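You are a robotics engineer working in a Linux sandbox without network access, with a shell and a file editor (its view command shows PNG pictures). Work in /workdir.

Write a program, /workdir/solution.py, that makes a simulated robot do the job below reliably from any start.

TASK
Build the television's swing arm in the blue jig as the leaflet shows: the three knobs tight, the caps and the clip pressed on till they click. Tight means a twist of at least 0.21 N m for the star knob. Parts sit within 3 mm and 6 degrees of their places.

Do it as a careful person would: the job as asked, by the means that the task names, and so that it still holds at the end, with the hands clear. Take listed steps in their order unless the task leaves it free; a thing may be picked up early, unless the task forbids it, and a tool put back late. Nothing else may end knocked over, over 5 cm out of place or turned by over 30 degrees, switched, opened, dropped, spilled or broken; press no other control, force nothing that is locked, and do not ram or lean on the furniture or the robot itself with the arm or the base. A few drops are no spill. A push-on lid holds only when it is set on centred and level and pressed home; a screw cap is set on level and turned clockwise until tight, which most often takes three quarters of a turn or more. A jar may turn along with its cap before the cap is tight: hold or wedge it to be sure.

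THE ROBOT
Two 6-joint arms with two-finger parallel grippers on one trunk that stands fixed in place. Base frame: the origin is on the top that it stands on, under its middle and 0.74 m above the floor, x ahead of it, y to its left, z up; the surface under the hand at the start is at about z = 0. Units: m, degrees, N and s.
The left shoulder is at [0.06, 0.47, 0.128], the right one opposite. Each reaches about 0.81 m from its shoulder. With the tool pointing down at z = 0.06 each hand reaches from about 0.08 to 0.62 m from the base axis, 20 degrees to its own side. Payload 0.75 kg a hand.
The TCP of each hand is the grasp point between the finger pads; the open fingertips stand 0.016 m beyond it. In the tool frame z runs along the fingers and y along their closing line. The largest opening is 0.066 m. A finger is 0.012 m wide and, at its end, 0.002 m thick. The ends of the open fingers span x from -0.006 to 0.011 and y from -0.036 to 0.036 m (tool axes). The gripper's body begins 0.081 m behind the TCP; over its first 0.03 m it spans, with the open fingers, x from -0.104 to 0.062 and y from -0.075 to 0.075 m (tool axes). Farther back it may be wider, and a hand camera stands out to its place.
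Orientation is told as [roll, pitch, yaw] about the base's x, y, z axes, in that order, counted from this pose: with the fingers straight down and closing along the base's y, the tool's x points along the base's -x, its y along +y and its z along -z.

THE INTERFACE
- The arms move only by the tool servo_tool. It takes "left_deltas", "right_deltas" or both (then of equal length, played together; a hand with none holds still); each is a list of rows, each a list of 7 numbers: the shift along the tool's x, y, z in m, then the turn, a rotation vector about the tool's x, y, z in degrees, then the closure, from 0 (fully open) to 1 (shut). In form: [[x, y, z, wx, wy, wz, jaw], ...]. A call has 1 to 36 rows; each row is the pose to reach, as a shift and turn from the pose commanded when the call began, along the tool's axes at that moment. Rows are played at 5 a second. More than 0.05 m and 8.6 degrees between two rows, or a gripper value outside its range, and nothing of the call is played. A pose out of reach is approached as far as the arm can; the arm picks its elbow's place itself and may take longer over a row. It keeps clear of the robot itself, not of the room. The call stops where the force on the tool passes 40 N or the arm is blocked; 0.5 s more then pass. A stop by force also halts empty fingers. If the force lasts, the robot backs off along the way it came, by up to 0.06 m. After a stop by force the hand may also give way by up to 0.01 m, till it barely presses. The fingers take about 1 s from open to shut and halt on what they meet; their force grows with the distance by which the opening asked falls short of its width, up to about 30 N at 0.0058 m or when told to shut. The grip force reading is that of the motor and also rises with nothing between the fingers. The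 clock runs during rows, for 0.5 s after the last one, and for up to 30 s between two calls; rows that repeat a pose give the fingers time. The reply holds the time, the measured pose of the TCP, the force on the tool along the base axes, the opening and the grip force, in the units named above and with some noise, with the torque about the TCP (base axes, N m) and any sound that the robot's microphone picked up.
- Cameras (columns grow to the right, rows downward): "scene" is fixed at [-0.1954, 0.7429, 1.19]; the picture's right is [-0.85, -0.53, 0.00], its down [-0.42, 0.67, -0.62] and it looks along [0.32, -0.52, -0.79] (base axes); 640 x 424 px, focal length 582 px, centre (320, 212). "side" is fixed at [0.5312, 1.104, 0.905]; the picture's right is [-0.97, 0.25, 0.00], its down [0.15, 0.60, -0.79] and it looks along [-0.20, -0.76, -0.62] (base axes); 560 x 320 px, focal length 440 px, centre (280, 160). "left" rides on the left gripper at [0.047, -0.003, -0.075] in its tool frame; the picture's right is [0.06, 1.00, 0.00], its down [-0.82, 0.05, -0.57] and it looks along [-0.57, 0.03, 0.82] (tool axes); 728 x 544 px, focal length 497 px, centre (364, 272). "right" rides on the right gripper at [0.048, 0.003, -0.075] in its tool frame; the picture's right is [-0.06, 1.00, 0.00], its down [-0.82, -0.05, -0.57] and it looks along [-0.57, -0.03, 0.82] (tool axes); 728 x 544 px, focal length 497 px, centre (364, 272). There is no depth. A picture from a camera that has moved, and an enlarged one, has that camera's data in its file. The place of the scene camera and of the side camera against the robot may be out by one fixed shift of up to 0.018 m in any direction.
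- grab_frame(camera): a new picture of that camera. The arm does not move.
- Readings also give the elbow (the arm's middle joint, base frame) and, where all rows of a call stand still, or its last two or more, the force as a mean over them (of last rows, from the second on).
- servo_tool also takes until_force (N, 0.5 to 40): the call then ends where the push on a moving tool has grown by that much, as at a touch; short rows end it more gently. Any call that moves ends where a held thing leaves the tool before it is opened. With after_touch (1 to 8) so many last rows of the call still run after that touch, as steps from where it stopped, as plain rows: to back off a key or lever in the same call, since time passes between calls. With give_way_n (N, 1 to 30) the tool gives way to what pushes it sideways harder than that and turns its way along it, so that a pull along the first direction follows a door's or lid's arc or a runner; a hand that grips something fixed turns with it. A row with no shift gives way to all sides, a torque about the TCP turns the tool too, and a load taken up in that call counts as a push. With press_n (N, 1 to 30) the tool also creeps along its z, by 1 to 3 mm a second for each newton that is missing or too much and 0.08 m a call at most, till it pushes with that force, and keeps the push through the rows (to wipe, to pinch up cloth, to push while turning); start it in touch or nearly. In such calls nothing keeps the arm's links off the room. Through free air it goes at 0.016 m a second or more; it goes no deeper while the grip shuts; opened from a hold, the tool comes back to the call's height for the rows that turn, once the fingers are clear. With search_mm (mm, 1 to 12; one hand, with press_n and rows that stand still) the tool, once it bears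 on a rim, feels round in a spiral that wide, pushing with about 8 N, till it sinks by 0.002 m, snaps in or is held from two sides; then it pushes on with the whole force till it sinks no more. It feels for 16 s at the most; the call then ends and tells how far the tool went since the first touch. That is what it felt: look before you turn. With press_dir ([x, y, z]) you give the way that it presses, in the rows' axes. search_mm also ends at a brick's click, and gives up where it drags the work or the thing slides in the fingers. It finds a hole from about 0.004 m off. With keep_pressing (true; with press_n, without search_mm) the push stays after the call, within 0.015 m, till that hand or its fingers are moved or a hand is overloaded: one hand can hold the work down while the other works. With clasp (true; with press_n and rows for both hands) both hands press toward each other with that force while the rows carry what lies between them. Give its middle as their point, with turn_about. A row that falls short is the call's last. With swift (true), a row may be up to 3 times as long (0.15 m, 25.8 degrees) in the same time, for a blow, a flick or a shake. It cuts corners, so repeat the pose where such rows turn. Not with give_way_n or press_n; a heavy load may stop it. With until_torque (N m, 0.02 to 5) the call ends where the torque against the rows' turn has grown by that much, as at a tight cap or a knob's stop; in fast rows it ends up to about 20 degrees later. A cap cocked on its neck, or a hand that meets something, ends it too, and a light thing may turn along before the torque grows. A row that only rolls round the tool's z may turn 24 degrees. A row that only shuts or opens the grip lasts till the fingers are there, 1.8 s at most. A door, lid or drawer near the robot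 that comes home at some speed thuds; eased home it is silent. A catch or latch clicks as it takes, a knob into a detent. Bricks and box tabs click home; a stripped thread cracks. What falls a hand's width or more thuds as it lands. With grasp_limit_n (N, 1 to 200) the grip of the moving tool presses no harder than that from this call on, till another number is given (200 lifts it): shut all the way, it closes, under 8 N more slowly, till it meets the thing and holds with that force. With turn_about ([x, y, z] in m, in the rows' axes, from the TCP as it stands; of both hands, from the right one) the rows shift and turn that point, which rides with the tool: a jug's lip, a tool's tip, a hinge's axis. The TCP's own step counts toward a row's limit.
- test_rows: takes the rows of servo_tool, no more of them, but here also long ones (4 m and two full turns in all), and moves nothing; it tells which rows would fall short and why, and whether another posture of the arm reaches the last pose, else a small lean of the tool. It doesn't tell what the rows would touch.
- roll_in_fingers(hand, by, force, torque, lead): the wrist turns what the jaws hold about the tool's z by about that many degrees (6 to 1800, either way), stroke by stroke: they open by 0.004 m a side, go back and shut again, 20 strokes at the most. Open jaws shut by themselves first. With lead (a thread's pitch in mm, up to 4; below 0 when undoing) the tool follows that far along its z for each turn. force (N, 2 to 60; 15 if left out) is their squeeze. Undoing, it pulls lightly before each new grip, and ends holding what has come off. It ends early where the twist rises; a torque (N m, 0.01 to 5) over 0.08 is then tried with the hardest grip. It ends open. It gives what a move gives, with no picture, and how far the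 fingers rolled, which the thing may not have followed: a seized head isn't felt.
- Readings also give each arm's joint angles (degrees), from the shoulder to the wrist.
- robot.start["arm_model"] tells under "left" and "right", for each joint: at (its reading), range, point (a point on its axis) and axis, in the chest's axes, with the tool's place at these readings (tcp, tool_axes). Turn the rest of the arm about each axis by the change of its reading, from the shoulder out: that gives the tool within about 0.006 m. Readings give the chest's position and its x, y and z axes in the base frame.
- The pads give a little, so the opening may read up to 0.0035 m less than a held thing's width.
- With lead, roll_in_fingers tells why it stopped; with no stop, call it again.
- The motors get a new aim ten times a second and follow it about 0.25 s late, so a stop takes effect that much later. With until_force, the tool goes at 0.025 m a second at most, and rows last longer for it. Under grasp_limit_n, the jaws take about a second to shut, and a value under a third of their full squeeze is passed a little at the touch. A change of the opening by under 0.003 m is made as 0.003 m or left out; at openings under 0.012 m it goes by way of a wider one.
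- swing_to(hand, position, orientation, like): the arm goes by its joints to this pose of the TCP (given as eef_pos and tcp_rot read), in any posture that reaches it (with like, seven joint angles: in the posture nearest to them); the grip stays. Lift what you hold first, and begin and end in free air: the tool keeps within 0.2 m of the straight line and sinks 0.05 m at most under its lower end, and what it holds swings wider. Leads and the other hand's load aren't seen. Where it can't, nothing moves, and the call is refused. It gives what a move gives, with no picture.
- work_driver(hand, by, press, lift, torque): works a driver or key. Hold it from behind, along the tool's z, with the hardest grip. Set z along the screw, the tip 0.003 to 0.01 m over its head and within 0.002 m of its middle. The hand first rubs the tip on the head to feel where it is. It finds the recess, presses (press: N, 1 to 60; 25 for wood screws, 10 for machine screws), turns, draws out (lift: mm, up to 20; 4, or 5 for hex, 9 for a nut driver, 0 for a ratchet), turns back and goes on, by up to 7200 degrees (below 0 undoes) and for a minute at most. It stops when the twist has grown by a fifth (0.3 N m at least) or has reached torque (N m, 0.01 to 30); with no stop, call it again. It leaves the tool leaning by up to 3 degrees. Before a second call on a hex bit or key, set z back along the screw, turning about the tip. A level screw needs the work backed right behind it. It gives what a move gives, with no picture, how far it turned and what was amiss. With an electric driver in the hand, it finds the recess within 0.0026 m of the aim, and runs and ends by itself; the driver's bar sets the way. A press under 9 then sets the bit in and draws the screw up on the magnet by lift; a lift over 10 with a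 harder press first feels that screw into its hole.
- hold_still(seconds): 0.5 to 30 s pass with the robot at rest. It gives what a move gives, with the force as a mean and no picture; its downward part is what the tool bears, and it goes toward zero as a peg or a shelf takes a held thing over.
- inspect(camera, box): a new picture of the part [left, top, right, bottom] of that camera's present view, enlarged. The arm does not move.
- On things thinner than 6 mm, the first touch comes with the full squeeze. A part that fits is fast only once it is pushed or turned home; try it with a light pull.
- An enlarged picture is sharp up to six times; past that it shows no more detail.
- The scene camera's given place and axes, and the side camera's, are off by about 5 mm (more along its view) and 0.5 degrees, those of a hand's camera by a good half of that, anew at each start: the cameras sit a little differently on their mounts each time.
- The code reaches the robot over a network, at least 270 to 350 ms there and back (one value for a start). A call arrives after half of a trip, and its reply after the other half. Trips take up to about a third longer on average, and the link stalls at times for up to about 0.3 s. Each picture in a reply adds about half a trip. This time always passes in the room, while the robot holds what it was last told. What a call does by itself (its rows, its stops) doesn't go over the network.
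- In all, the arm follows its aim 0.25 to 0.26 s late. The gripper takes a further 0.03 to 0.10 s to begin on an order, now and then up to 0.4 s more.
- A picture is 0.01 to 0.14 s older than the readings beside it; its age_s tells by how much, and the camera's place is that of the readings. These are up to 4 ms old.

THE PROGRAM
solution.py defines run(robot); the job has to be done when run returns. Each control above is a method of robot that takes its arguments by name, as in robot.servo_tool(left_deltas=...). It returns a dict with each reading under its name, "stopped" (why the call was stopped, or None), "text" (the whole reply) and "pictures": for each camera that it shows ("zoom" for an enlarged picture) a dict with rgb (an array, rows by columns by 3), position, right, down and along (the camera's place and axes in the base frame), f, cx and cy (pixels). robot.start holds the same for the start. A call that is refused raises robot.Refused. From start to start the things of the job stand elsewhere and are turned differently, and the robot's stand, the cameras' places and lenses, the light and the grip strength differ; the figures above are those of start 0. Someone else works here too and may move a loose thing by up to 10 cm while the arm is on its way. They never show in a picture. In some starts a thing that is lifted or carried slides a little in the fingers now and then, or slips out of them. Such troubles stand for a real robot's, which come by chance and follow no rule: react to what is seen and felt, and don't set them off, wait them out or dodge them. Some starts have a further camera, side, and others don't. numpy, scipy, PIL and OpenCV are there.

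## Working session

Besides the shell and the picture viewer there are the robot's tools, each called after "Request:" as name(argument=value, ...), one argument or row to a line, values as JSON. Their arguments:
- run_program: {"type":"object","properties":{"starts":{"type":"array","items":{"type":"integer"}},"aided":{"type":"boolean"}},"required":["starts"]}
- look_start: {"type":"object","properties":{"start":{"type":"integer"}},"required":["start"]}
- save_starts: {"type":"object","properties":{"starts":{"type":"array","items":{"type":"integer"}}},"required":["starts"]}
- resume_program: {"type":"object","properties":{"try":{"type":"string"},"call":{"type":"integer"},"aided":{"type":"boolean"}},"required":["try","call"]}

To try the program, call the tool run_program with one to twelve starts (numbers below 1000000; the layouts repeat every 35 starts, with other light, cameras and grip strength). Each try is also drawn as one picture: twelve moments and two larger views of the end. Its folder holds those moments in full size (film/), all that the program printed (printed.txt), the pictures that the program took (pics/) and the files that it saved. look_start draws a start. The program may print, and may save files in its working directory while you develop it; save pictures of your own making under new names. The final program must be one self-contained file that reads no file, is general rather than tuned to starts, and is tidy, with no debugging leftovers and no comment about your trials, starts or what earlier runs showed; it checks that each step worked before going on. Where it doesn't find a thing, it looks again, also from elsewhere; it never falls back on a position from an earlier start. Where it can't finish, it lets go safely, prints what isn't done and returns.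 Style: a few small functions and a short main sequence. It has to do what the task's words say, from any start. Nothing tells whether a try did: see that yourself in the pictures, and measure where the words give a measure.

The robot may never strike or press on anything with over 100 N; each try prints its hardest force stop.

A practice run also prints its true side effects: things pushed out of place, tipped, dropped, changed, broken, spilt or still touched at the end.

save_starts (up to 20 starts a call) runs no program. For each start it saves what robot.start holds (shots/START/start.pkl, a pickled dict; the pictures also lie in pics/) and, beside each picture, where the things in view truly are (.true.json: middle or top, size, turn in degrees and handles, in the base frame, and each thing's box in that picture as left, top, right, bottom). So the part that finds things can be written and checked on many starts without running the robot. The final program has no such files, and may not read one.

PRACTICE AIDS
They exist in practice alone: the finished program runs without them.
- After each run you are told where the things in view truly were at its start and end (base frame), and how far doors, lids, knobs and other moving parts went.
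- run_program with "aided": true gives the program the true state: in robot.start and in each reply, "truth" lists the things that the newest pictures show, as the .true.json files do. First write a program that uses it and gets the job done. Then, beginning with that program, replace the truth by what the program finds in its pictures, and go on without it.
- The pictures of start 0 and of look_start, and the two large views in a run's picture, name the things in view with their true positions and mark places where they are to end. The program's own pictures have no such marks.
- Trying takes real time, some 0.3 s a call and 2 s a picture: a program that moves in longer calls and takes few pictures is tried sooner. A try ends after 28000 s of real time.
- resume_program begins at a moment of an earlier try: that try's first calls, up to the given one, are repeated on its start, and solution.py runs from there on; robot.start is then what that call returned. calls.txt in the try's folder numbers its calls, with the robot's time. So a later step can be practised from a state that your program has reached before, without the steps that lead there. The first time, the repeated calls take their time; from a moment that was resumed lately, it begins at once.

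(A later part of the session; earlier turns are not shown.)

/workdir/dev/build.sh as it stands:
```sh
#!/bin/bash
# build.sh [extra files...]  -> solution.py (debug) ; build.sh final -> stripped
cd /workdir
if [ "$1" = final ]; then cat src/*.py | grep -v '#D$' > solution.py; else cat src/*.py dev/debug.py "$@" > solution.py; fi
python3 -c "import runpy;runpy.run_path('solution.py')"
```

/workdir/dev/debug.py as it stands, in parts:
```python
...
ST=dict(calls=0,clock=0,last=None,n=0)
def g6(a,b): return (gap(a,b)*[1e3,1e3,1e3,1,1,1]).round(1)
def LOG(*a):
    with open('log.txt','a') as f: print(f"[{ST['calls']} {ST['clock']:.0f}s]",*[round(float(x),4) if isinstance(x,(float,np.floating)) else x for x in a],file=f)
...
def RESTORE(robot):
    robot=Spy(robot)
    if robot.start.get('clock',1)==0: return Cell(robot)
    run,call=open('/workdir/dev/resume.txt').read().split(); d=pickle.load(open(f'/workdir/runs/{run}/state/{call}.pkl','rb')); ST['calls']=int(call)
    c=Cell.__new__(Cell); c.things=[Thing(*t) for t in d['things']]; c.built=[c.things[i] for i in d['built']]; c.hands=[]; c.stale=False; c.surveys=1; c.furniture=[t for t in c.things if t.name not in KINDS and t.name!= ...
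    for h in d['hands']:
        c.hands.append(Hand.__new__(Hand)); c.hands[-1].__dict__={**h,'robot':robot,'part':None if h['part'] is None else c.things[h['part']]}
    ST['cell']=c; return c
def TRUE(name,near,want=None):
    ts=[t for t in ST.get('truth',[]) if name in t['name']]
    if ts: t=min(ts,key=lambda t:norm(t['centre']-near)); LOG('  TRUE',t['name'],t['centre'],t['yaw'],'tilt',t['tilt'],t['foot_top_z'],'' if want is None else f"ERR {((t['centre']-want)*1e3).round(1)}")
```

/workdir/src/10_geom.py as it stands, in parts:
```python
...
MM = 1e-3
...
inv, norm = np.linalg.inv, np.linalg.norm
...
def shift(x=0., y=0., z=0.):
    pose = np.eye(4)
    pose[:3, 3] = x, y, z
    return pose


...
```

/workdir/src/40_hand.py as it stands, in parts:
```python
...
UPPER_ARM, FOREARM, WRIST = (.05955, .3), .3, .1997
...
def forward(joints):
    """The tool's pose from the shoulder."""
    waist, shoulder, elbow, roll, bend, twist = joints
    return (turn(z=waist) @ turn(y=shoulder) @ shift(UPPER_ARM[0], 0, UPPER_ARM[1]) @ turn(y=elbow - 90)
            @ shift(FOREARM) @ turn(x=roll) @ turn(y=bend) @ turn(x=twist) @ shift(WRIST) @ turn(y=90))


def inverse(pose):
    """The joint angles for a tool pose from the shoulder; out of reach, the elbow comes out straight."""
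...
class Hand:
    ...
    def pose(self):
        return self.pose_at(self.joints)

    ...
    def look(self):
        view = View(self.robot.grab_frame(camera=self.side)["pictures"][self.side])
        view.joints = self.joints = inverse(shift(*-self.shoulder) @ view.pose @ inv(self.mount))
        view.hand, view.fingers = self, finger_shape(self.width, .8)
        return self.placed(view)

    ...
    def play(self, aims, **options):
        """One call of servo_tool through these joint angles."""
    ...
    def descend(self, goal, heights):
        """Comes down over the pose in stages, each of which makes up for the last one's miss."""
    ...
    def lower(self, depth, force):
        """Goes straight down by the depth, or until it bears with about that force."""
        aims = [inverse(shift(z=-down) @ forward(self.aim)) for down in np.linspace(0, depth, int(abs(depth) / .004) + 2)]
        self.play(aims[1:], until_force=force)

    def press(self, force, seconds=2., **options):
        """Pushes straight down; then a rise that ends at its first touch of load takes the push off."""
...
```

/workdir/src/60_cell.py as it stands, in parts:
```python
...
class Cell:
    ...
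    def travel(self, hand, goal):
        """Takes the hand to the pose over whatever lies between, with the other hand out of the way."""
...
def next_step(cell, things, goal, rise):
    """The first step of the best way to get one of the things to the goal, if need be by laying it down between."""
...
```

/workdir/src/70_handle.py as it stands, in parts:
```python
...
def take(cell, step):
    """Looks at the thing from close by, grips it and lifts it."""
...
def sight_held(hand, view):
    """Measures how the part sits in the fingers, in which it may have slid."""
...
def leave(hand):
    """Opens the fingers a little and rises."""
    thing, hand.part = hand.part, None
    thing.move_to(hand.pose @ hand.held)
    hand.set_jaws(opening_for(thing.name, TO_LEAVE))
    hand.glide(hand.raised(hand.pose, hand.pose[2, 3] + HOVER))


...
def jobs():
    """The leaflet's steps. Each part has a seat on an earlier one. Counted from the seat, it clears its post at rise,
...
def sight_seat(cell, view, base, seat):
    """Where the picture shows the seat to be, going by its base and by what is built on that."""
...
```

```bash
cd /workdir; cat src/30_vision.py src/50_calibrate.py src/55_search.py
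```

```text
# ---------------------------------------------------------------- pictures

COLOURS = {  # the least and the most hue (degrees, from -60), saturation and brightness against the surroundings
    "blue": ((190, .25, .1), (235, 1, 2)), "green": ((85, .25, .08), (165, 1, 2)),
    "yellow": ((41, .35, .3), (68, 1, 2)), "brown": ((17, .3, .1), (48, 1, 2)),
    "red": ((-20, .33, .15), (14, 1, 2)), "dark": ((-60, 0, 0), (300, .35, .66)),
}


class View:
    """A picture with the pose of its camera."""

    def __init__(self, picture):
        self.rgb, self.f = picture["rgb"], picture["f"]
        self.centre = np.array([picture["cx"], picture["cy"]]) - .5
        self.pose = shift(*picture["position"])
        axes = np.c_[picture["right"], picture["down"], picture["along"]]
        self.pose[:3, :3] = Rotation.from_matrix(axes).as_matrix()
        self.screens = []

    @functools.lru_cache(5)
    def tone(self):
        return np.log(cv2.GaussianBlur(self.rgb.astype(np.float32), (0, 0), .8) + 30)

    @functools.lru_cache(2)
    def ridges(self):
        """Padded half-size maps of the edges that run in each of eight directions."""
        small = cv2.resize(self.tone(), None, fx=.5, fy=.5, interpolation=cv2.INTER_AREA)
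        dx, dy = (cv2.Scharr(small, -1, *order) / 32 for order in ((1, 0), (0, 1)))
        total = (dx ** 2 + dy ** 2).sum(2)
        shares = [((dx * c + dy * s) ** 2).sum(2) / (total + 1e-9) for c, s, _ in circle(16)[:8].tolist()]
        return [np.pad(share ** 3 * total / (total + .07 ** 2), 120) for share in shares]

    @functools.lru_cache(26)
    def mask(self, colour):
        """The pixels of that colour; for "grey", those near an edge."""
        if colour == "grey":
            edges = cv2.morphologyEx(self.tone(), cv2.MORPH_GRADIENT, np.ones((3, 3))).max(2)
            return cv2.dilate(edges, np.ones((5, 5))) > .09
        shades = cv2.cvtColor(cv2.blur(self.rgb, (3, 3)) / self.hand.cast.astype(np.float32), cv2.COLOR_RGB2HSV)
        shades[..., 0] = (shades[..., 0] + 60) % 360 - 60
        shades[..., 2] /= ndimage.grey_closing(shades[..., 2], 201) + 1
        return cv2.inRange(shades, *COLOURS[colour]) > 0

    def project(self, points):
        local = carry(inv(self.pose), points)
        return self.centre + self.f * local[..., :2] / np.maximum(local[..., 2:], 1e-4)

    def ground(self, pixels, height=0.):
        """Where the rays through the pixels meet a level plane."""
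        flat = (np.asarray(pixels) - self.centre) / self.f
        rays = flat @ self.pose[:3, :2].T + self.pose[:3, 2]
        return self.pose[:3, 3] + rays * (height - self.pose[2, 3]) / np.minimum(rays[..., 2:], -1e-3)

    def frames(self, points, margin=3):
        pixels = self.project(points)
        return ((pixels > margin) & (pixels < np.array(self.rgb.shape[1::-1]) - 1 - margin)).all(-1)

    def shows(self, points):
        """Which points lie in the picture, and not behind one of the known things that screen it."""
        seen, eye = self.frames(points), self.pose[:3, 3]
        if self.screens and seen.any():
            aheads = np.array([thing.middle for thing in self.screens]) - eye
            nearest = (aheads ** 2).sum(1) - ((unit(points[seen] - eye) @ aheads.T) ** 2).max(0)
            for thing, miss in zip(self.screens, nearest):
                if miss < thing.shape.radius ** 2:
                    seen[seen] = ~thing.hides(eye, points[seen])
        return seen

    def lines(self, shape, pose):
        """The shape's lines that show in the picture, in its own frame."""
        eye = carry(inv(pose), self.pose[:3, 3])
        points, tangents = shape.outline(eye)
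        seen = self.shows(carry(pose, points))
        seen[seen] = ~shape.hides(eye, points[seen])
        return points[seen], tangents[seen]

    def trace(self, lines, pose):
        """The lines' pixels and the directions across them."""
        points, tangents = lines
        pixels = self.project(carry(pose, points))
        ahead = unit(self.project(carry(pose, points + 1e-4 * tangents)) - pixels)
        return pixels, ahead[:, ::-1] * (1, -1)

    def contrast(self, pixels, normals, reach):
        """The edge strength across each line, from -reach to reach pixels."""
        spots = pixels[:, None] + np.arange(-reach - 1, reach + 2)[:, None] * normals[:, None]
        ahead = (normals[:, ::-1] * (1, -1))[:, None]
        tones = sum(cv2.remap(self.tone(), (spots + k * ahead).astype(np.float32), None, cv2.INTER_LINEAR,
                              borderMode=cv2.BORDER_REPLICATE) for k in (-1.5, 0, 1.5))
        return norm(tones[:, 2:] - tones[:, :-2], axis=2) / 6

    def nearest_edges(self, pixels, normals, spread):
        """For each line the offset to the likeliest edge, and a weight for it."""
        reach = int(2.5 * spread) + 2
        profile = self.contrast(pixels, normals, reach)
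        before, peak, after = profile[:, :-2], profile[:, 1:-1], profile[:, 2:]
        offsets = np.arange(1 - reach, reach) + (before - after) / (2 * np.minimum(before + after - 2 * peak, -1e-6))
        strength = peak ** 2 / (peak ** 2 + .035 ** 2) * (.8 + .2 * np.minimum(peak / .2, 1))
        weights = strength * np.exp(-.5 * (offsets / spread) ** 2) * ((peak >= before) & (peak > after))
        best = np.arange(len(pixels)), weights.argmax(1)
        return np.clip(offsets[best], -reach, reach), weights[best]

    def best_slide(self, pixels, normals, reach):
        """The shift in pixels that lays the lines on edges best, and how well it does so."""
        reach, ridges = min(int(reach / 2), 119), self.ridges()
        kinds = (np.arctan2(normals[:, 1], normals[:, 0]) % np.pi / np.pi * 8).astype(int) % 8
        every = len(pixels) // 250 + 1
        corners = np.round((pixels[::every] - .5) / 2).astype(int) + 120 - reach
        score = sum(ridges[k][v:v + 2 * reach + 1, u:u + 2 * reach + 1]
                    for k, (u, v) in zip(kinds[::every], corners)) / len(corners)
        _, best, _, spot = cv2.minMaxLoc(score)
        return 2. * (np.array(spot) - reach), best


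def slide(view, shape, pose, reach):
    """The pose moved level, by up to about reach, to where the shape's lines meet edges best; with a score."""
    lines = view.lines(shape, pose)
    if len(lines[0]) < 8:
        return pose, 0.
    middle = carry(pose, lines[0].mean(0))
    step, score = view.best_slide(*view.trace(lines, pose), reach * view.f / norm(middle - view.pose[:3, 3]))
    return shift(*(view.ground(view.project(middle) + step, middle[2]) - middle)) @ pose, score


def fit(views, shape, guess, slack, spread=4., pivot=None, jolt=0.):
    """Lays the shape's lines on the edges that are within about spread pixels. The slack tells how far the guess
    may be off, as three shifts (mm) and turns (degrees) about the pivot. Gives the pose and the share of lines met."""
    pivot = shift(*carry(guess, shape.middle)) if pivot is None else pivot
    shape, pose = Shape().join(shape, inv(pivot) @ guess), pivot @ nudged(np.eye(4), jolt * UNITS * slack)
    scale = np.array(slack) * ([MM] * 3 + [np.pi / 180] * 3)
    for round_, spread in enumerate([*np.geomspace(spread, 1, int(3 * np.log(spread)) + 2), 1]):
        if round_ % 3 == 0:
            sights = [(view, view.lines(shape, pose)) for view in views]
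            sights = [sight for sight in sights if len(sight[1][0]) >= 8]
        if not sights:
            return guess, 0.
        terms = [edge_terms(view, lines, pose, spread) for view, lines in sights]
        slopes, offsets, weights = (np.concatenate(column) for column in zip(*terms))
        slopes = slopes * scale
        strayed = gap(np.eye(4), inv(pivot) @ pose) / UNITS / slack
        trust = weights * min(1., 150 / len(weights)) / spread
        step = np.linalg.solve(slopes.T * trust @ slopes + np.eye(6), slopes.T * trust @ offsets - strayed) * scale
        pose = pose @ shift(*step[:3]) @ turn(*np.degrees(step[3:]))
    return pose @ inv(pivot) @ guess, weights.mean()


def best_fit(views, shape, guess, slack, pivot=None):
    """The best of many fits that begin all over the slack, and then near the best of those."""
    pivot = shift(*carry(guess, shape.middle)) if pivot is None else pivot
    jolts = np.r_[np.zeros((1, 6)), np.random.default_rng(0).normal(size=(15, 6))]
    best = max((fit(views, shape, guess, slack, 9, pivot, jolt) for jolt in jolts), key=second)
    near = gap(np.eye(4), inv(pivot) @ best[0] @ inv(guess) @ pivot) / UNITS / slack
    return max(best, *(fit(views, shape, guess, slack, 4, pivot, near - .3 * jolt) for jolt in jolts[:10]), key=second)


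def edge_terms(view, lines, pose, spread):
    """How each line moves with the pose, how far it lies from its edge, and that edge's weight."""
    pixels, normals = view.trace(lines, pose)
    relative = inv(view.pose) @ pose
    local = carry(relative, lines[0])
    pull = np.c_[normals, -(normals * local[:, :2]).sum(1) / local[:, 2]] * view.f / local[:, 2:] @ relative[:3, :3]
    return np.c_[pull, np.cross(lines[0], pull)], *view.nearest_edges(pixels, normals, spread)


# ---------------------------------------------------------------- getting to know the arms

SURVEY = [(.30, 0, 0), (.30, -15, 60), (.22, -15, 120), (.32, -15, 110), (.38, -45, 60), (.46, -50, 60),
          (.38, -60, 25), (.46, -72, 0), (.46, -42, -50), (.46, -45, -120), (.22, -5, -120), (.22, -45, -60)]


def survey(hand, aside=0):
    """Pictures of the hand's side of the bench from high up."""
    side, views = np.sign(hand.shoulder[1]), []
    for reach, bearing, twist in SURVEY:
        goal = shift(*hand.shoulder[:2], HIGH) @ turn(z=side * bearing) @ shift(reach) @ turn(z=side * twist + aside)
        hand.swing(goal @ DOWN)
        views.append(hand.look())
    return views


def find_eye(hand, views):
    """Sets the camera's place on the hand by the open fingers, which stand out in the mean of the views,
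    and its colour cast by the grey bench."""
    mean = copy.copy(views[0])
    mean.rgb = np.exp(sum(np.log(view.rgb + np.float32(30)) for view in views) / len(views)) - 30
    mean.pose, mean.screens = hand.mount, []
    fingers = finger_shape(OPEN)
    starts = [hand.mount @ at(*step) @ inv(hand.mount) for step in itertools.product((-3, 3), (-3, 3), (-10, 0, 10))]
    fits = [fit([mean], fingers, start, (20, 20, 20, .3, .3, .3), 18, TIP) for start in starts]
    hand.eye = inv(max(fits, key=second)[0]) @ hand.mount
    tones = np.log(np.concatenate([view.rgb[:150:6, ::6].reshape(-1, 3) for view in views]) + 1.)
    tones = tones[(tones.min(1) > 4.3) & (tones.max(1) < 5.4)]
    tints = tones - tones.mean(1, keepdims=True)
    hand.cast = np.exp(np.median(tints[norm(tints - np.median(tints, 0), axis=1) < .12], 0))


def guess_jig(views):
    """The two ways in which the jig may lie on the large blue patch before the robot."""
    grid = np.mgrid[100:550:6, -420:420:6, 11:12].T[0] * MM
    votes = np.zeros(grid.shape[:2])
    for view in views:
        seen = view.shows(grid)
        columns, rows = view.project(grid[seen]).astype(int).T
        votes[seen] += view.mask("blue")[rows, columns] - .5
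    labels, count = ndimage.label(ndimage.binary_opening(votes > 0, iterations=3))
    if not count:
        raise Trouble("the jig is not in sight")
    patch = grid[labels == np.bincount(labels[labels > 0]).argmax()]
    middle, (length, breadth), yaw = cv2.minAreaRect(patch[:, :2].astype(np.float32) / MM)
    return [at(*middle, 0, yaw + 90 * (length < breadth) + flip) @ at(-130, 13) for flip in (0, 180)]


def sighting(view, shape, pose, doubt):
    """Where a large shape seems to be, from a camera that may be off by so many degrees; with a score."""
    yaws = np.arange(-(doubt // 2), doubt // 2 + 1) * 2.5
    start, _ = max((slide(view, shape, pose @ turn(z=yaw), .012 * doubt) for yaw in yaws), key=second)
    return fit([view], shape, start, np.array([4, 4, 4, .8, .8, .8]) * doubt, 3 + 2.5 * doubt)


def calibrate(hands, views, jig, sightings):
    """Sets the flaws of both arms so that their sightings of the jig agree. Gives the jig's pose."""
    traces = []
    for view, (pose, score) in zip(views, sightings):
        points, tangents = view.lines(SHAPES["jig"], pose)
        if score > .45 and len(points) > 150:
            every = len(points) // 50
            traces.append((view, points[::every], *view.trace((points[::every], tangents[::every]), pose)))
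    if any(sum(view.hand is hand for view, *_ in traces) < 2 for hand in hands):
        raise Trouble("the jig is not seen well")

    def errors(values):
        for hand, flaws in zip(hands, values[3:].reshape(2, -1)):
            hand.flaws = flaws
        return np.concatenate([hand.oddness() for hand in hands] + [
            np.arcsinh(((view.hand.placed(view).project(carry(jig @ at(*values[:2], 0, values[2]), points))
                         - pixels) * normals).sum(1) / 3) / 1.5 for view, points, pixels, normals in traces])

    values = least_squares(errors, np.r_[0, 0, 0, hands[0].flaws, hands[1].flaws], ftol=1e-3).x
    errors(values)
    for view in views:
        view.hand.placed(view)
    return jig @ at(*values[:2], 0, values[2])


def find_jig(hands, views):
    ways = [(jig, [sighting(view, SHAPES["jig"], jig, 4) for view in views]) for jig in guess_jig(views)]
    jig = calibrate(hands, views, *max(ways, key=lambda way: sum(map(second, way[1]))))
    return calibrate(hands, views, jig, [sighting(view, SHAPES["jig"], jig, 1) for view in views])


# ---------------------------------------------------------------- finding the things

BENCH_GRID = np.mgrid[-680:680:6, -340:400:6, 0:1].T[0] * MM
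FLOORS = {"jig": .0113, "board": .0076, "rack": .0058}


def lying(name, tilt):
    """The pose in which the thing lies over the origin when it is tilted so."""
    points = carry(turn(*tilt), SHAPES[name].points)
    return shift(*-(points.min(0) + points.max(0))[:2] / 2, -points[:, 2].min()) @ turn(*tilt)


def spun(shape, pose, yaw):
    """The pose turned about the upright through the shape's middle."""
    middle = shift(*carry(pose, shape.middle))
    return middle @ turn(z=yaw) @ inv(middle) @ pose


def named(things, name):
    return next(thing for thing in things if thing.name == name)


def screened(view, things):
    view.screens = view.screens[:1] + things
    return view


def likely_spots(views, name, known):
    """Where the views, taken together, show a patch of the thing's colour; the largest comes first."""
    grid = carry(named(known, "bench").pose @ at(z=4), BENCH_GRID)
    for thing in known:
        if thing.name in FLOORS:
            grid[thing.distance(grid) < 0, 2] += FLOORS[thing.name]
    votes, weights = np.zeros((2, *grid.shape[:2]))
    for view in views:
        distances = norm(grid - view.pose[:3, 3], axis=2)
        seen = (distances < .7) & (grid[..., 0] > .02)
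        seen[seen] = view.shows(grid[seen])
        seen = ndimage.binary_erosion(seen, iterations=2 if KINDS[name].colour == "grey" else 1)
        columns, rows = view.project(grid[seen]).round().astype(int).T
        votes[seen] += view.mask(KINDS[name].colour)[rows, columns] / distances[seen] ** 4
        weights[seen] += 1 / distances[seen] ** 4
    size = min(SHAPES[name].radius, .06) / .006
    share = np.subtract(*(ndimage.gaussian_filter(votes / (weights + 1), size * k) for k in (.5, 1.5)))
    peaks = (share == ndimage.maximum_filter(share, int(size) * 2 + 1)) & (share > .01)
    return grid[peaks][np.argsort(-share[peaks])] - .004 * UP


def colour_match(view, name, pose):
    """How well the thing's outline at this pose agrees with the patch of its colour, from 0 to 1."""
    if KINDS[name].colour == "grey":
        return 1.
    shape, eye = SHAPES[name], view.pose[:3, 3]
    middle = carry(pose, shape.middle)
    spots = middle + np.mgrid[-1:1:30j, -1:1:30j].reshape(2, -1).T * 1.2 * shape.radius @ view.pose[:3, :2].T
    inside = shape.hides(carry(inv(pose), eye), carry(inv(pose), 2 * spots - eye)).reshape(30, 30)
    seen = view.shows(view.ground(view.project(spots), middle[2])) & ndimage.binary_dilation(inside, iterations=4).ravel()
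    columns, rows = view.project(spots[seen]).round().astype(int).T
    coloured, inside = view.mask(KINDS[name].colour)[rows, columns], inside.ravel()[seen]
    return min(1., (coloured & inside).sum() / (1 + (coloured | inside).sum()) / .6)


def in_sight(view, shape, pose):
    """One if most of the shape is in sight, and less as more of it is screened."""
    return min(1., view.shows(carry(pose, shape.points * .9 + shape.middle * .1)).mean() / .7)


def best_views(views, spot, radius):
    """The views that show most of the ground about the spot, and from nearest."""
    ring = spot + np.r_[circle(8), circle(4) / 2] * radius + UP * .025
    worths = np.array([view.shows(ring).mean() ** 2 / norm(spot - view.pose[:3, 3]) for view in views])
    return [views[k] for k in np.argsort(-worths)[:3] if worths[k] >= .5 * worths.max()]


def recognise(views, name, spot, reach, tilts):
    """The pose near the spot at which the views show the thing best, with a score."""
    shape, kind = SHAPES[name], KINDS[name]
    views = best_views(views, spot, shape.radius * .7)
    step = 5 if shape.radius > .06 else 10 if shape.radius > .03 else 15
    tries = [slide(views[0], shape, shift(*spot) @ turn(z=yaw) @ lying(name, tilt), reach) for tilt in tilts
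             for yaw in range(0, 360 if sum(tilt) % 180 else kind.period or 1, step)]
    tries = [slide(views[0], shape, spun(shape, pose, yaw), reach / 2) for pose, _ in sorted(tries, key=second)[-12:]
             for yaw in (-step / 2, 0, step / 2)]
    tries = sorted(tries, key=second)[-12:]
    slack = (8, 8, 8, 10, 10, 6) if name == "plate" else (5, 5, 1, .5, .5, 6)
    fits = [fit(views[:1], shape, pose, slack, 6 if name == "plate" else 3) for pose, _ in tries]
    fits = [fit(views, shape, pose, slack, 3) for pose, _ in sorted(fits, key=second)[-5:]]
    return max(((pose, score * max(colour_match(view, name, pose) * in_sight(view, shape, pose) for view in views))
                for pose, score in fits), key=second)


def find_all(views, name, known, count):
    """Up to so many things of this name that the views show beside the known ones."""
    spots = likely_spots([screened(view, known) for view in views], name, known)
    tilts, finds = KINDS[name].tilts, []
    for ways, spot in itertools.product((tilts[:1], tilts[1:]), spots[:count + 6]):
        if ways and sum(score > .55 for _, score in finds) < count:
            pose, score = recognise(views, name, spot, .01 + SHAPES[name].radius * .7, ways)
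            finds = sorted(finds + [(Thing(name, pose), score)], key=second, reverse=True)
            finds = [(thing, score) for k, (thing, score) in enumerate(finds) if score > .35
                     and all(norm(other.middle - thing.middle) > thing.shape.radius for other, _ in finds[:k])]
    LOG(name,[(t.middle.round(3),round(float(s),2)) for t,s in finds])  #D
    return [thing for thing, _ in finds[:count]]


def find_furniture(hands, views, jig):
    """The jig, the robot's feet, the bench and the leaflet that stands behind the jig."""
    things = [Thing("jig", jig), Thing("pole", np.eye(4))] + [Thing("arm's foot", shift(*hand.shoulder[:2])) for hand in hands]
    views = [screened(view, things) for view in views]
    leaflet, behind = SHAPES["leaflet"], jig @ at(130, 215, 0, 90)
    views = best_views(views, behind[:3, 3], .15)
    tries = [slide(view, leaflet, behind @ at(0, y, 0, yaw), .06) for view in views for y in (-100, 0, 100) for yaw in range(-12, 13, 3)]
    fits = [fit(views, leaflet, pose, (20, 20, 2, .5, 1, 3), 8) for pose, _ in sorted(tries, key=second)[-6:]]
    return things + [Thing("bench", jig @ at(145, 28)), Thing("leaflet", max(fits, key=second)[0])]


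def find_washers(views, board):
    """The washers on the board's pegs: a row of white nylon ones and a row of steel ones."""
    ways = []
    for yaw in (0, 180):
        places = [(name, carry(board.pose @ turn(z=yaw), np.array([x, y, 18]) * MM)) for x in (-64, 0, 64)
                  for name, y in (("nylon washer", 32), ("steel washer", -32))]
        finds = [(name, *recognise(views, name, spot, .006, [(0, 0)])) for name, spot in places]
        ways.append(([Thing(name, pose) for name, pose, score in finds if score > .5], sum(score for *_, score in finds)))
        LOG('washers', np.round([f[2] for f in finds], 2))  #D
    return max(ways, key=second)[0]


def find_things(views, known):
    """The known things and all the loose ones that the views show."""
    things = list(known)
    for name, kind in KINDS.items():
        missing = kind.count - sum(thing.name == name for thing in things)
        if missing > 0:
            things += find_all(views, name, things, missing)
        if name == "board" == things[-1].name:
            things += find_washers(views, things[-1])
    return things
```

```bash
cd /workdir; cat dev/lg.sh; dev/lg.sh 017_start12 40 130 | cut -c1-190
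```

```text
#!/bin/bash
# lg.sh RUN from to [grep -v pattern]
awk -v a=${2:-0} -v b=${3:-99999} '/^\[[0-9]+ /{n=substr($1,2)+0} n>=a && n<=b' /workdir/runs/$1/log.txt | grep -vE "changed by as much|^ +[~^]+$|^  File|^    |${4:-zzzz}" | sed -E 's/ +/ /g; s/\[ /[/g; s/^\[([0-9]+) [0-9]+s\]/\1/; s/stopped in row [0-9]+ \([a-z]+ hand\)://' | cut -c1-190
54 board [(array([0.278, -0.507, 0.009]), 0.77)]
54 washers [0.86 0.76 0.84 0.71 0.91 0.82]
54 washers [0.42 0.49 0.41 0.56 0.44 0.6 ]
54 rack [(array([0.418, 0.207, 0.01 ]), 0.79)]
54 swivel head [(array([0.103, 0.291, 0.017]), 0.71)]
54 long arm [(array([0.109, -0.217, 0.034]), 0.81)]
54 clip [(array([0.305, 0.173, 0.007]), 0.69)]
54 cap [(array([0.379, -0.285, 0.006]), 0.91), (array([0.392, -0.374, 0.007]), 0.9)]
54 bush [(array([0.426, -0.502, 0.013]), 0.8), (array([0.479, -0.44 , 0.013]), 0.78), (array([0.449, -0.334, 0.011]), 0.73)]
54 knob [(array([0.439, -0.577, 0.011]), 0.84), (array([0.403, -0.234, 0.009]), 0.82), (array([0.405, -0.706, 0.011]), 0.81)]
54 short arm [(array([0.43 , 0.075, 0.034]), 0.68)]
54 plate [(array([0.286, -0.351, 0.018]), 0.51), (array([0.157, 0.145, 0.006]), 0.45)]
54 [array([0.5, -0. , 0.1, -1.9, 0.1, -0. , 1.6, 3.4, -2.5, 0. , -0.2, -0. ]), array([-0.1, -0.1, 0.2, 0.3, 0.3, 2.4, 1.1, 0.1, 0.2, -0.3, 0.1, 0. ])] [288.6 -43.9 0. -0. -0. -90. ]
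54 SAVED 0 built
54 step nylon washer right -0.6 final [0.251 -0.44 0.018] 0.3315 [0.289 -0.044 0.033] 0.0 [62.139 30.956 80.037 -0.25 68.612 -36.296]
56 a_take 0.9037 [-1.9 -0.2 0.1 -0.1 -0.3 3. ]
57 stage 20 [1. 2.2 20.1 0.3 -0.8 -0.2]
58 stage 0 [-1.1 0.2 0.3 -0.4 -0.1 0.3]
59 again [-1.6 -0.4 -1.2 0.2 0.4 -0.1]
60 again [-0.3 -0.6 -1.8 0.1 0.1 -0.1]
61 width 0.031 [-0.4 -0.1 -1.6 -0.2 0.1 0.1]
65 a_held 0.8016 [0.5 0. -0.4 0.2 -0.1 -0. ]
65 TRUE nylon washer [0.257, -0.046, 0.101] -174.0 tilt 0 [0.099, 0.103] 
65 b_work 0.7092 [-0.5 -1.6 -0.1 -0.3 0.1 0.1]
66 stage 62 [1.4 -2.3 57.3 -0.6 0.3 0.2]
67 stage 47 [0.9 0.1 47.9 -0.2 0.2 0.2]
68 stage 33 [-0.6 0.8 32.9 0.1 -0.3 -0.4]
69 again [-2.3 -0.8 31.1 -0.4 0.4 0.2]
70 again [-0.3 0.4 30.7 0.2 0.1 0.1]
71 down [0.8 1. 28.8 0.5 -0.3 0.1] [-4. -7.9 -2.6]
72 pressed [289.45 -41.489 72.08 ] [-2.2 -4.1 14.1] [-2.66, -1.19, 12.31]
73 eased [289.351 -41.389 72.08 ] [1.5 3.1 4.2]
74 down [1. 0.7 26.6 1.6 -0.8 -1.2] [-7. -11.4 -3.2]
75 STOPPED  it sank and bears again, or is held from two sides
75 pressed [288.559 -39.895 62.096] [2.8 8.3 5.9] [-2.71, -3.9, 11.6]
76 down [1. 3.5 16.2 2. -0.9 -1.3] [-6.5 -11.8 -7.6]
77 a_held 0.362 [4.2 1.1 -0.6 0.3 5.2 0. ]
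77 b_held 0.4258 [8.8 1.9 4.7 -0.3 -0.9 0. ]
77 c_held 0.3844 [-14.4 0.3 7.1 -0.1 -23.9 0.4]
77 TRUE nylon washer [0.289, -0.044, 0.061] -172.0 tilt 30 [0.047, 0.074] 
77 DOWN nylon washer 0 [-0.4 18.5 9.5 25.9 1.5 -1.5]
78 STOPPED  the held thing left the tool
78 TROUBLE the nylon washer has got lost
84 nylon washer [(array([0.194, 0.105, 0.001]), 0.36)]
```

View /workdir/start0/pics/000_scene.png

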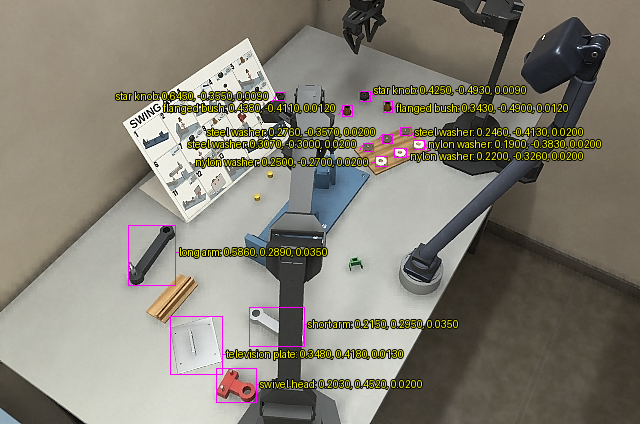

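```bash
cd /workdir; for r in 12 3 0 8 7; do echo == $r; dev/lg.sh 017_start$r | awk '/ step /{p=($0~/washer/)} p' | grep -E "step|again|stage (3|2[0-9])|down|DOWN|STOPPED|TROUBLE|width|ERR" | grep -vE "stage 20 " | sed -E 's/\] \[[^]]*\]$/]/' | cut -c1-110 ; done | head -150
```

```text
== 12
54 step nylon washer right -0.6 final [0.251 -0.44 0.018] 0.3315 [0.289 -0.044 0.033] 0.0 [62.139 30.956 80.03
59 again [-1.6 -0.4 -1.2 0.2 0.4 -0.1]
60 again [-0.3 -0.6 -1.8 0.1 0.1 -0.1]
61 width 0.031 [-0.4 -0.1 -1.6 -0.2 0.1 0.1]
68 stage 33 [-0.6 0.8 32.9 0.1 -0.3 -0.4]
69 again [-2.3 -0.8 31.1 -0.4 0.4 0.2]
70 again [-0.3 0.4 30.7 0.2 0.1 0.1]
71 down [0.8 1. 28.8 0.5 -0.3 0.1]
74 down [1. 0.7 26.6 1.6 -0.8 -1.2]
75 STOPPED  it sank and bears again, or is held from two sides
76 down [1. 3.5 16.2 2. -0.9 -1.3]
77 DOWN nylon washer 0 [-0.4 18.5 9.5 25.9 1.5 -1.5]
78 STOPPED  the held thing left the tool
78 TROUBLE the nylon washer has got lost
135 step nylon washer right -0.63 final [0.24 -0.576 0.005] 1.8749 [0.289 -0.044 0.033] 0.0 [62.139 30.956 80.
140 again [-1.7 -0.2 -1.1 0.1 0.1 0.2]
141 again [-0.9 -0.5 -0.8 -0.1 -0.2 -0.3]
142 width 0.0304 [-0.5 0.1 -0.7 -0.2 -0.1 -0.7]
149 stage 33 [0.1 -1.1 33.3 -0.1 0.2 -0.1]
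150 again [-0.2 -1.4 30.1 -0.3 0.3 -0.2]
151 again [0.8 -0.1 28.3 -0.1 -0. -0.2]
152 down [-0.7 1.4 22.3 0.7 -0.3 -0.1]
155 down [-0.1 2. 2.7 0.6 -0.6 -0. ]
156 DOWN nylon washer 3 [0.1 -0.3 5.3 -2.3 2.3 -0.3]
159 TRUE nylon washer [0.288, -0.045, 0.038] -63.0 tilt 9 [0.033, 0.044] ERR [-0.6 -1.1 3. ]
202 step steel washer right -0.49 final [0.315 -0.446 0.015] 0.3535 [0.289 -0.044 0.062] 0.0 [62.045 29.132 77
207 width 0.0287 [-0.4 -1. 0.2 -0.4 0.2 0.3]
211 stage 34 [-0.2 -2.3 28.8 -0.7 0.5 0.2]
212 stage 28 [2.1 0.7 27.3 -0. -0.4 -0.3]
213 stage 22 [-2.4 0.3 20.8 -0. 0.3 -0. ]
214 again [-1.9 0.1 21. -0.2 -0. 0.4]
215 again [-1.8 0.1 21. -0.2 -0. 0.3]
216 down [-1.5 0. 20.1 -0.1 -0.1 0.2]
217 STOPPED  it sank and bears again, or is held from two sides
218 down [0.6 4.8 12. -0.2 0.1 -0.2]
219 STOPPED  it sank and bears again, or is held from two sides
220 down [1.7 7.3 6. 1.5 -1. -0.3]
221 DOWN steel washer 0 [2.1 8.4 -6.9 -16.5 4. -0.3]
224 stage 34 [-0.5 -1.4 32.9 -0.2 0.1 -0.3]
225 stage 28 [-1.2 -0.1 30.4 0.3 -0.3 0.2]
226 stage 22 [0.8 0.7 26.1 0.4 -0.3 0.2]
227 again [0.1 -0.2 22.5 0.2 0.2 -0. ]
228 down [0.6 -1. -3. 0.2 0.2 -0.2]
229 DOWN steel washer 2 [-0.8 -3. 0.3 0.5 1. 1.6]
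232 TRUE steel washer [0.28, -0.069, 0.068] 86.0 tilt 2 [0.065, 0.07] ERR [-8.6 -25.1 4. ]
301 step nylon washer right -0.35 final [0.246 -0.505 0.016] 0.5908 [0.255 -0.18 0.062] 0.0 [56.502 5.649 113.
307 again [0.4 -0.9 -0.2 -0.2 0.4 0.2]
308 width 0.0304 [0.5 -0.6 -0.2 -0.1 0.4 0.2]
315 stage 33 [0. 0.3 33.1 -0.2 0.2 -0. ]
316 down [-0.2 -1.1 30.2 -0.5 0.3 0.1]
317 STOPPED  it sank and bears again, or is held from two sides
318 down [-0.6 0.6 23.9 -1. 0.7 0.2]
321 down [-0.5 1.2 23.7 -0.5 -1.6 -0.8]
322 DOWN nylon washer 0 [-1.2 -2.3 26.3 -18.3 3.2 -0.8]
327 stage 33 [-0.4 -0.8 32. -0.3 0.1 0.2]
328 again [-0.3 -0.5 31.7 -0.2 0.1 0.1]
329 down [0.7 0.7 28.7 0.2 -0.3 -0.2]
332 down [0.5 0.8 26. 1. -0.2 -0.1]
333 STOPPED  it sank and bears again, or is held from two sides
334 down [0. -1.3 5.5 1. 0.5 1.7]
335 DOWN nylon washer 0 [0. -2.1 7.2 -9.4 3.6 1.1]
340 stage 33 [1.6 -0.6 33.5 -0.1 0. -0. ]
341 again [0.9 0. 32.5 -0.1 0. -0.1]
342 down [1.3 0.1 29. 0.3 -0. -0.4]
343 STOPPED  it sank and bears again, or is held from two sides
344 down [0.7 0.1 20.9 1. -0.9 3. ]
345 STOPPED  it sank and bears again, or is held from two sides
346 down [2.3 1.7 16.9 2.7 -2.2 3.2]
347 DOWN nylon washer 0 [1. -5.1 -9.3 5.2 -1.5 1.3]
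347 TROUBLE the nylon washer does not go on
352 TROUBLE the nylon washer has got lost
410 step nylon washer right -0.22 final [0.426 -0.163 0. ] 0.1895 [0.255 -0.18 0.062] 0.0 [56.502 5.649 113.10
415 again [-0.9 0.8 0.1 -0.1 0.1 0.2]
416 width 0.031 [1.1 -0.6 -0. -0.2 -0.2 0. ]
422 stage 33 [0.8 -0.7 31.7 -0. 0.1 -0. ]
423 again [0.1 0.2 31.6 -0. 0.1 -0. ]
424 down [-0.5 -0.5 25.4 0.1 -0. -0. ]
425 STOPPED  it sank and bears again, or is held from two sides
426 down [0.1 -0.2 0.9 -2.9 1. 0.7]
427 DOWN nylon washer 3 [0.3 -0.4 2.2 -5.1 1.4 0.7]
430 TRUE nylon washer [0.255, -0.181, 0.065] 121.0 tilt 2 [0.062, 0.067] ERR [0.3 -1.3 1. ]
523 step steel washer right -0.49 final [0.304 -0.573 0.018] 0.1178 [0.255 -0.18 0.091] 0.0 [56.626 3.143 110.
529 width 0.0284 [-0.7 0.2 -1.2 0. 0. 0. ]
531 STOPPED  the held thing left the tool
531 TROUBLE the steel washer has got lost
590 step steel washer right -0.49 final [0.308 -0.509 0.019] 0.1982 [0.255 -0.18 0.091] 0.0 [56.626 3.143 110.
595 again [-0.3 0.2 -1.2 0.2 0.3 0. ]
596 width 0.0284 [-0.3 0.2 -1.2 0.2 0.3 0. ]
601 stage 34 [-0.8 -2.5 31.6 -0.4 0.3 0.4]
602 stage 28 [1.3 -0.4 27.6 0.2 -0.3 -0.3]
603 stage 22 [1. -0.3 21.7 -0. -0.1 -0.3]
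604 again [0. 0.2 21.6 -0.1 0. -0.2]
605 down [-1.2 -0.2 17.7 -0. -0.1 0. ]
608 down [0. -0.5 14.4 0.5 -0.5 -1.2]
609 STOPPED  it sank and bears again, or is held from two sides
610 down [-0.2 -0.1 3.5 0.3 -1.6 -1.3]
611 DOWN steel washer 0 [0.1 -1.6 5.9 -15.2 -6. -1.9]
614 TRUE steel washer [0.254, -0.181, 0.094] -152.0 tilt 0 [0.092, 0.096] ERR [-0.7 -1.3 1. ]
706 step nylon washer right -2.13 final [0.231 -0.571 0.009] 0.3077 [0.303 -0.279 0.091] 0.0 [38.432 -3.878 11
708 TROUBLE the nylon washer has got lost
767 step nylon washer right -2.3 final [0.225 -0.123 0.012] 0.121 [0.303 -0.279 0.091] 0.0 [38.432 -3.878 118.
770 TROUBLE the nylon washer has got lost
878 TROUBLE no nylon washer is in sight
878 step nylon washer right -2.48 final [0.221 -0.083 0.011] 0.1099 [0.303 -0.279 0.091] 0.0 [38.432 -3.878 11
881 TROUBLE the nylon washer has got lost
== 3
54 step nylon washer right -0.59 final [0.254 -0.439 0.018] 0.324 [0.339 0.007 0.033] 0.0 [59.208 46.278 52.07
59 width 0.0307 [1.1 -0.3 -0.4 -0.1 -0.3 0.2]
66 stage 33 [0. -0.3 29.2 -0.3 0.4 0.1]
67 down [0.3 -0.9 5.7 0.3 -0.1 0.2]
68 STOPPED  the force on the tool passed its limit at 40 N (the readings are from after the stop)
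69 down [0. -0.3 0.5 0.7 -0.8 0.3]
70 DOWN nylon washer 3 [0.1 0.1 0.4 7.6 -0.1 0.2]
73 TRUE nylon washer [0.338, 0.006, 0.036] -178.0 tilt 0 [0.034, 0.038] ERR [-0.9 -1.4 1. ]
109 step steel washer right -0.48 final [0.298 -0.519 0.017] 0.2454 [0.339 0.007 0.062] 0.0 [59.128 45.464 48.
115 again [-1.2 -0.2 -0. 0. 0. -0.1]
116 width 0.0282 [-1.3 -0.9 -0.2 0.3 -0.1 -0. ]
121 stage 34 [0.3 -0.8 25.8 -0.9 0.4 0.2]
122 stage 28 [1.4 -0.9 21.2 -0.5 0. -0.1]
123 stage 22 [1.4 -0.7 21.2 -0.2 -0. -0.1]
124 again [1.3 -0.7 21.2 0.1 -0.2 -0.2]
125 again [-1. 0.8 25.6 0.2 -0. 0. ]
126 down [-1.3 0.8 22.7 0.3 0.1 0.1]
127 STOPPED  it sank and bears again, or is held from two sides
128 down [-1.2 -2. 3.1 1.5 -0.5 0.1]
129 DOWN steel washer 3 [-1. -1.9 5.7 -10.7 4.5 0.1]
132 TRUE steel washer [0.338, 0.004, 0.065] 143.0 tilt 0 [0.063, 0.067] ERR [-0.9 -3.4 1. ]
212 step nylon washer right -0.32 final [0.219 -0.562 0.018] 0.644 [0.305 -0.128 0.062] 0.0 [53.679 17.618 95.
218 again [-0.4 0.5 -1.6 -0.1 -0.1 -0.2]
219 width 0.0285 [-0.9 1.5 -1.8 0. 0. -0.2]
226 stage 33 [0.2 -0.4 33.4 -0.1 0.1 0.1]
227 down [0.2 -0.5 2.8 -0.1 0.2 0.1]
228 DOWN nylon washer 2 [0.3 -0.5 4. -1.1 0.6 0.2]
231 TRUE nylon washer [0.304, -0.129, 0.065] -172.0 tilt 0 [0.063, 0.067] ERR [-0.5 -0.7 1. ]
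294 step steel washer right -0.51 final [0.28 -0.58 0.017] 0.2485 [0.305 -0.128 0.091] 0.0 [53.779 15.57 92.78
300 width 0.0288 [-0.3 0.5 -0.3 -0.2 -0.1 -0. ]
305 stage 34 [2.1 -1.9 33.5 -0.1 -0.2 0.1]
306 stage 28 [-1.2 1.6 27. 0.2 0.1 0.1]
307 stage 22 [-0.5 0.8 22.5 0.2 -0. -0. ]
308 again [-0.7 0.1 21.6 -0.2 0.2 -0. ]
309 down [-0.4 -0.5 0.1 -0.1 0.1 0. ]
310 DOWN steel washer 2 [-0.6 -0.2 0.5 0.2 0.3 0.1]
313 TRUE steel washer [0.304, -0.129, 0.094] -169.0 tilt 0 [0.092, 0.096] ERR [-0.5 -0.7 1. ]
363 step nylon washer right -1.36 final [0.236 -0.5 0.018] 0.6477 [0.352 -0.227 0.091] 0.0 [38.794 8.874 102.3
369 width 0.0301 [0.1 -0.1 -0. -0. -0.1 -0.4]
376 stage 33 [-0.1 -0.7 32.2 0. -0. -0.1]
377 down [0.4 -0.2 -0.4 0.2 -0.1 -0.2]
378 DOWN nylon washer 2 [0.7 -0. -0.1 -0.3 0. -0.2]
381 TRUE nylon washer [0.352, -0.228, 0.095] 113.0 tilt 0 [0.093, 0.097] ERR [-0.3 -0.6 2. ]
```

```bash
cd /workdir; cat > dev/t2.py <<'EOF'


def wiggle(hand, depth, radius, per=5, n=30):
    share=np.minimum(np.arange(1,n+5)/n,1); size=np.r_[.3+.7*share[:n],.7,.45,.2,0]*np.degrees(radius/WRIST); a=np.arange(n+4)*2*np.pi/per
    aims=np.array([inverse(shift(z=-depth*s**.6)@forward(hand.aim)) for s in share])
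    aims[:,3]+=size*np.cos(a)/np.sin(np.radians(aims[:,4])); aims[:,4]+=size*np.sin(a)
    hand.play(aims)

def run(robot):
    try:
        cell=RESTORE(robot); J=list(jobs()); rng=np.random.default_rng(1)
        for job in (J[0],J[3]):
            things=[t for t in cell.things if t.name==job.name]
            step=next_step(cell,things,cell.built[0].pose@job.seat,job.rise+.018); take(cell,step); hand=step.hand; thing=step.thing
            for k in range(12):
                tool=step.end@inv(hand.held)
                cell.travel(hand,max([tool@shift(0,y,(job.rise+.018)/tool[2,2]) for y in(-.033,.033)],key=hand.leeway))
                view=cell.look(hand,thing); sight_held(hand,view); seat=sight_seat(cell,view,cell.built[0],step.end)
                a=rng.uniform(0,6.28); off=shift(.0012*np.cos(a),.0012*np.sin(a))
                hand.descend(off@seat@inv(hand.held),(job.rise+.014,(job.rise+job.edge)/2+.008,job.edge+.003))
                h0=hand.held; r=lambda:(g6(seat,thing.pose)[:3]-(0,0,job.edge/MM)).round(1); before=r(); m=k%4
                if m==0: wiggle(hand,.008,.003)
                if m==1: wiggle(hand,.008,.005)
                if m==2: wiggle(hand,.008,.004,7)
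                if m==3:
                    hand.lower(.006,10); mid=r(); t0=ST['clock']; hand.press(2,search_mm=3); LOG('RES mid',mid,ST['clock']-t0)
                after=r(); sight_held(hand,cell.look(hand,thing))
                LOG('RES',job.name,m,before,after,'seen',r(),'slid',g6(h0,hand.held)[[0,2,4]])
                hand.lower(-.012,25)
            hand.descend(seat@inv(hand.held),(job.edge+.004,)); leave(hand); cell.look(hand); TRUE(job.name,seat[:3,3])
    except Exception: LOG(traceback.format_exc())
EOF
dev/build.sh dev/t2.py
```

```text
(no output)
```

Request:
run_program(
  starts=[3,12,7],
  aided=true,
)

```text
start 3: the program ran to its end; ended at 710 s after 289 calls; force stops 0; side effects: none; picture: runs/018_start3/film.png
truly, at the start (base frame, m): nylon washer middle [0.255, -0.441, 0.02], turned 74.0 degrees; flanged bush middle [0.427, -0.522, 0.012], turned 40.0 degrees; long arm middle [0.144, 0.049, 0.035], turned -144.0 degrees; steel washer middle [0.317, -0.458, 0.02], turned 74.0 degrees; nylon washer middle [0.237, -0.502, 0.02], turned 74.0 degrees; flanged bush middle [0.465, -0.45, 0.012], turned 78.0 degrees; short arm middle [0.106, 0.242, 0.035], turned 77.0 degrees; steel washer middle [0.299, -0.52, 0.02], turned 74.0 degrees; nylon washer middle [0.22, -0.564, 0.02], turned 74.0 degrees; flanged bush middle [0.535, -0.541, 0.012], turned -115.0 degrees; swivel head middle [0.255, 0.27, 0.02], turned 75.0 degrees; steel washer middle [0.282, -0.581, 0.02], turned 74.0 degrees; television plate middle [0.553, 0.167, 0.017], turned 105.0 degrees; star knob middle [0.214, -0.243, 0.009], turned 88.0 degrees; star knob middle [0.436, -0.207, 0.009], turned 148.0 degrees; star knob middle [0.478, -0.374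, 0.009], turned 167.0 degrees
truly, at the end (base frame, m): nylon washer middle [0.338, 0.005, 0.036], turned -170.0 degrees; flanged bush middle [0.427, -0.522, 0.012], turned 40.0 degrees; long arm middle [0.144, 0.049, 0.035], turned -144.0 degrees; steel washer middle [0.338, 0.005, 0.065], turned 145.0 degrees; nylon washer middle [0.235, -0.503, 0.02], turned 75.0 degrees; flanged bush middle [0.465, -0.45, 0.012], turned 78.0 degrees; short arm middle [0.106, 0.242, 0.035], turned 77.0 degrees; steel washer middle [0.296, -0.519, 0.02], turned 75.0 degrees; nylon washer middle [0.218, -0.565, 0.02], turned 75.0 degrees; swivel head middle [0.255, 0.27, 0.02], turned 75.0 degrees; steel washer middle [0.28, -0.581, 0.02], turned 75.0 degrees; television plate middle [0.553, 0.167, 0.017], turned 105.0 degrees; star knob middle [0.214, -0.243, 0.009], turned 88.0 degrees; star knob middle [0.436, -0.207, 0.009], turned 148.0 degrees; star knob middle [0.478, -0.374, 0.009], turned 167.0 degrees; lock cap middle [0.499, -0.028, 0.008], turned -113.0 degrees

start 12: the program ran to its end; ended at 590 s after 260 calls; force stops 0; side effects: sa cover0 is still touched; picture: runs/018_start12/film.png
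truly, at the start (base frame, m): nylon washer middle [0.251, -0.441, 0.02], turned 86.0 degrees; flanged bush middle [0.448, -0.335, 0.012], turned -34.0 degrees; long arm middle [0.109, -0.217, 0.035], turned -93.0 degrees; steel washer middle [0.315, -0.446, 0.02], turned 86.0 degrees; nylon washer middle [0.246, -0.505, 0.02], turned 86.0 degrees; flanged bush middle [0.479, -0.441, 0.012], turned 45.0 degrees; short arm middle [0.429, 0.073, 0.035], turned -2.0 degrees; steel washer middle [0.31, -0.51, 0.02], turned 86.0 degrees; nylon washer middle [0.241, -0.568, 0.02], turned 86.0 degrees; flanged bush middle [0.426, -0.503, 0.012], turned 10.0 degrees; swivel head middle [0.104, 0.29, 0.02], turned 4.0 degrees; steel washer middle [0.305, -0.573, 0.02], turned 86.0 degrees; television plate middle [0.157, 0.147, 0.013], turned 4.0 degrees; star knob middle [0.402, -0.235, 0.009], turned 12.0 degrees; star knob middle [0.439, -0.578, 0.009], turned 22.0 degrees; star knob middle [0.405, -0.708, 0.009], turned -12.0 degrees
truly, at the end (base frame, m): nylon washer middle [0.288, -0.044, 0.06], turned 160.0 degrees; flanged bush middle [0.448, -0.335, 0.012], turned -34.0 degrees; long arm middle [0.109, -0.217, 0.035], turned -93.0 degrees; steel washer middle [0.269, -0.018, 0.119], turned 108.0 degrees; nylon washer middle [0.243, -0.507, 0.02], turned 87.0 degrees; flanged bush middle [0.479, -0.441, 0.012], turned 45.0 degrees; short arm middle [0.429, 0.073, 0.035], turned -2.0 degrees; steel washer middle [0.307, -0.51, 0.02], turned 87.0 degrees; nylon washer middle [0.24, -0.57, 0.02], turned 87.0 degrees; flanged bush middle [0.426, -0.503, 0.012], turned 10.0 degrees; swivel head middle [0.104, 0.29, 0.02], turned 4.0 degrees; steel washer middle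 [0.304, -0.574, 0.02], turned 87.0 degrees; television plate middle [0.157, 0.147, 0.013], turned 4.0 degrees; star knob middle [0.402, -0.235, 0.009], turned 12.0 degrees; star knob middle [0.439, -0.578, 0.009], turned 22.0 degrees; star knob middle [0.405, -0.708, 0.009], turned -12.0 degrees

start 7: the program ran to its end; ended at 712 s after 268 calls; force stops 0; side effects: none; picture: runs/018_start7/film.png
truly, at the start (base frame, m): nylon washer middle [0.213, -0.214, 0.02], turned 97.0 degrees; flanged bush middle [0.483, -0.358, 0.012], turned -113.0 degrees; long arm middle [0.339, 0.34, 0.035], turned 6.0 degrees; steel washer middle [0.277, -0.207, 0.02], turned 97.0 degrees; nylon washer middle [0.221, -0.278, 0.02], turned 97.0 degrees; flanged bush middle [0.463, -0.04, 0.012], turned 67.0 degrees; short arm middle [0.109, 0.26, 0.035], turned -85.0 degrees; steel washer middle [0.285, -0.27, 0.02], turned 97.0 degrees; nylon washer middle [0.229, -0.341, 0.02], turned 97.0 degrees; flanged bush middle [0.425, -0.131, 0.012], turned -23.0 degrees; swivel head middle [0.535, 0.4, 0.02], turned -56.0 degrees; steel washer middle [0.292, -0.334, 0.02], turned 97.0 degrees; television plate middle [0.425, 0.207, 0.013], turned -94.0 degrees; star knob middle [0.39, -0.07, 0.009], turned 95.0 degrees; star knob middle [0.43, -0.201, 0.009], turned 65.0 degrees; star knob middle [0.096, -0.207, 0.009], turned 138.0 degrees
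truly, at the end (base frame, m): nylon washer middle [0.213, -0.215, 0.02], turned 96.0 degrees; flanged bush middle [0.483, -0.358, 0.012], turned -113.0 degrees; long arm middle [0.339, 0.34, 0.035], turned 6.0 degrees; steel washer middle [0.276, -0.208, 0.02], turned 96.0 degrees; nylon washer middle [0.22, -0.278, 0.02], turned 96.0 degrees; flanged bush middle [0.463, -0.04, 0.012], turned 67.0 degrees; short arm middle [0.109, 0.26, 0.035], turned -85.0 degrees; steel washer middle [0.283, -0.271, 0.02], turned 96.0 degrees; nylon washer middle [0.122, -0.058, 0.002], turned 119.0 degrees; flanged bush middle [0.425, -0.131, 0.012], turned -23.0 degrees; swivel head middle [0.535, 0.4, 0.02], turned -56.0 degrees; steel washer middle [0.121, 0.062, 0.002], turned 134.0 degrees; television plate middle [0.425, 0.207, 0.013], turned -94.0 degrees; star knob middle [0.39, -0.07, 0.009], turned 95.0 degrees; star knob middle [0.43, -0.201, 0.009], turned 65.0 degrees; star knob middle [0.096, -0.207, 0.009], turned 138.0 degrees
```

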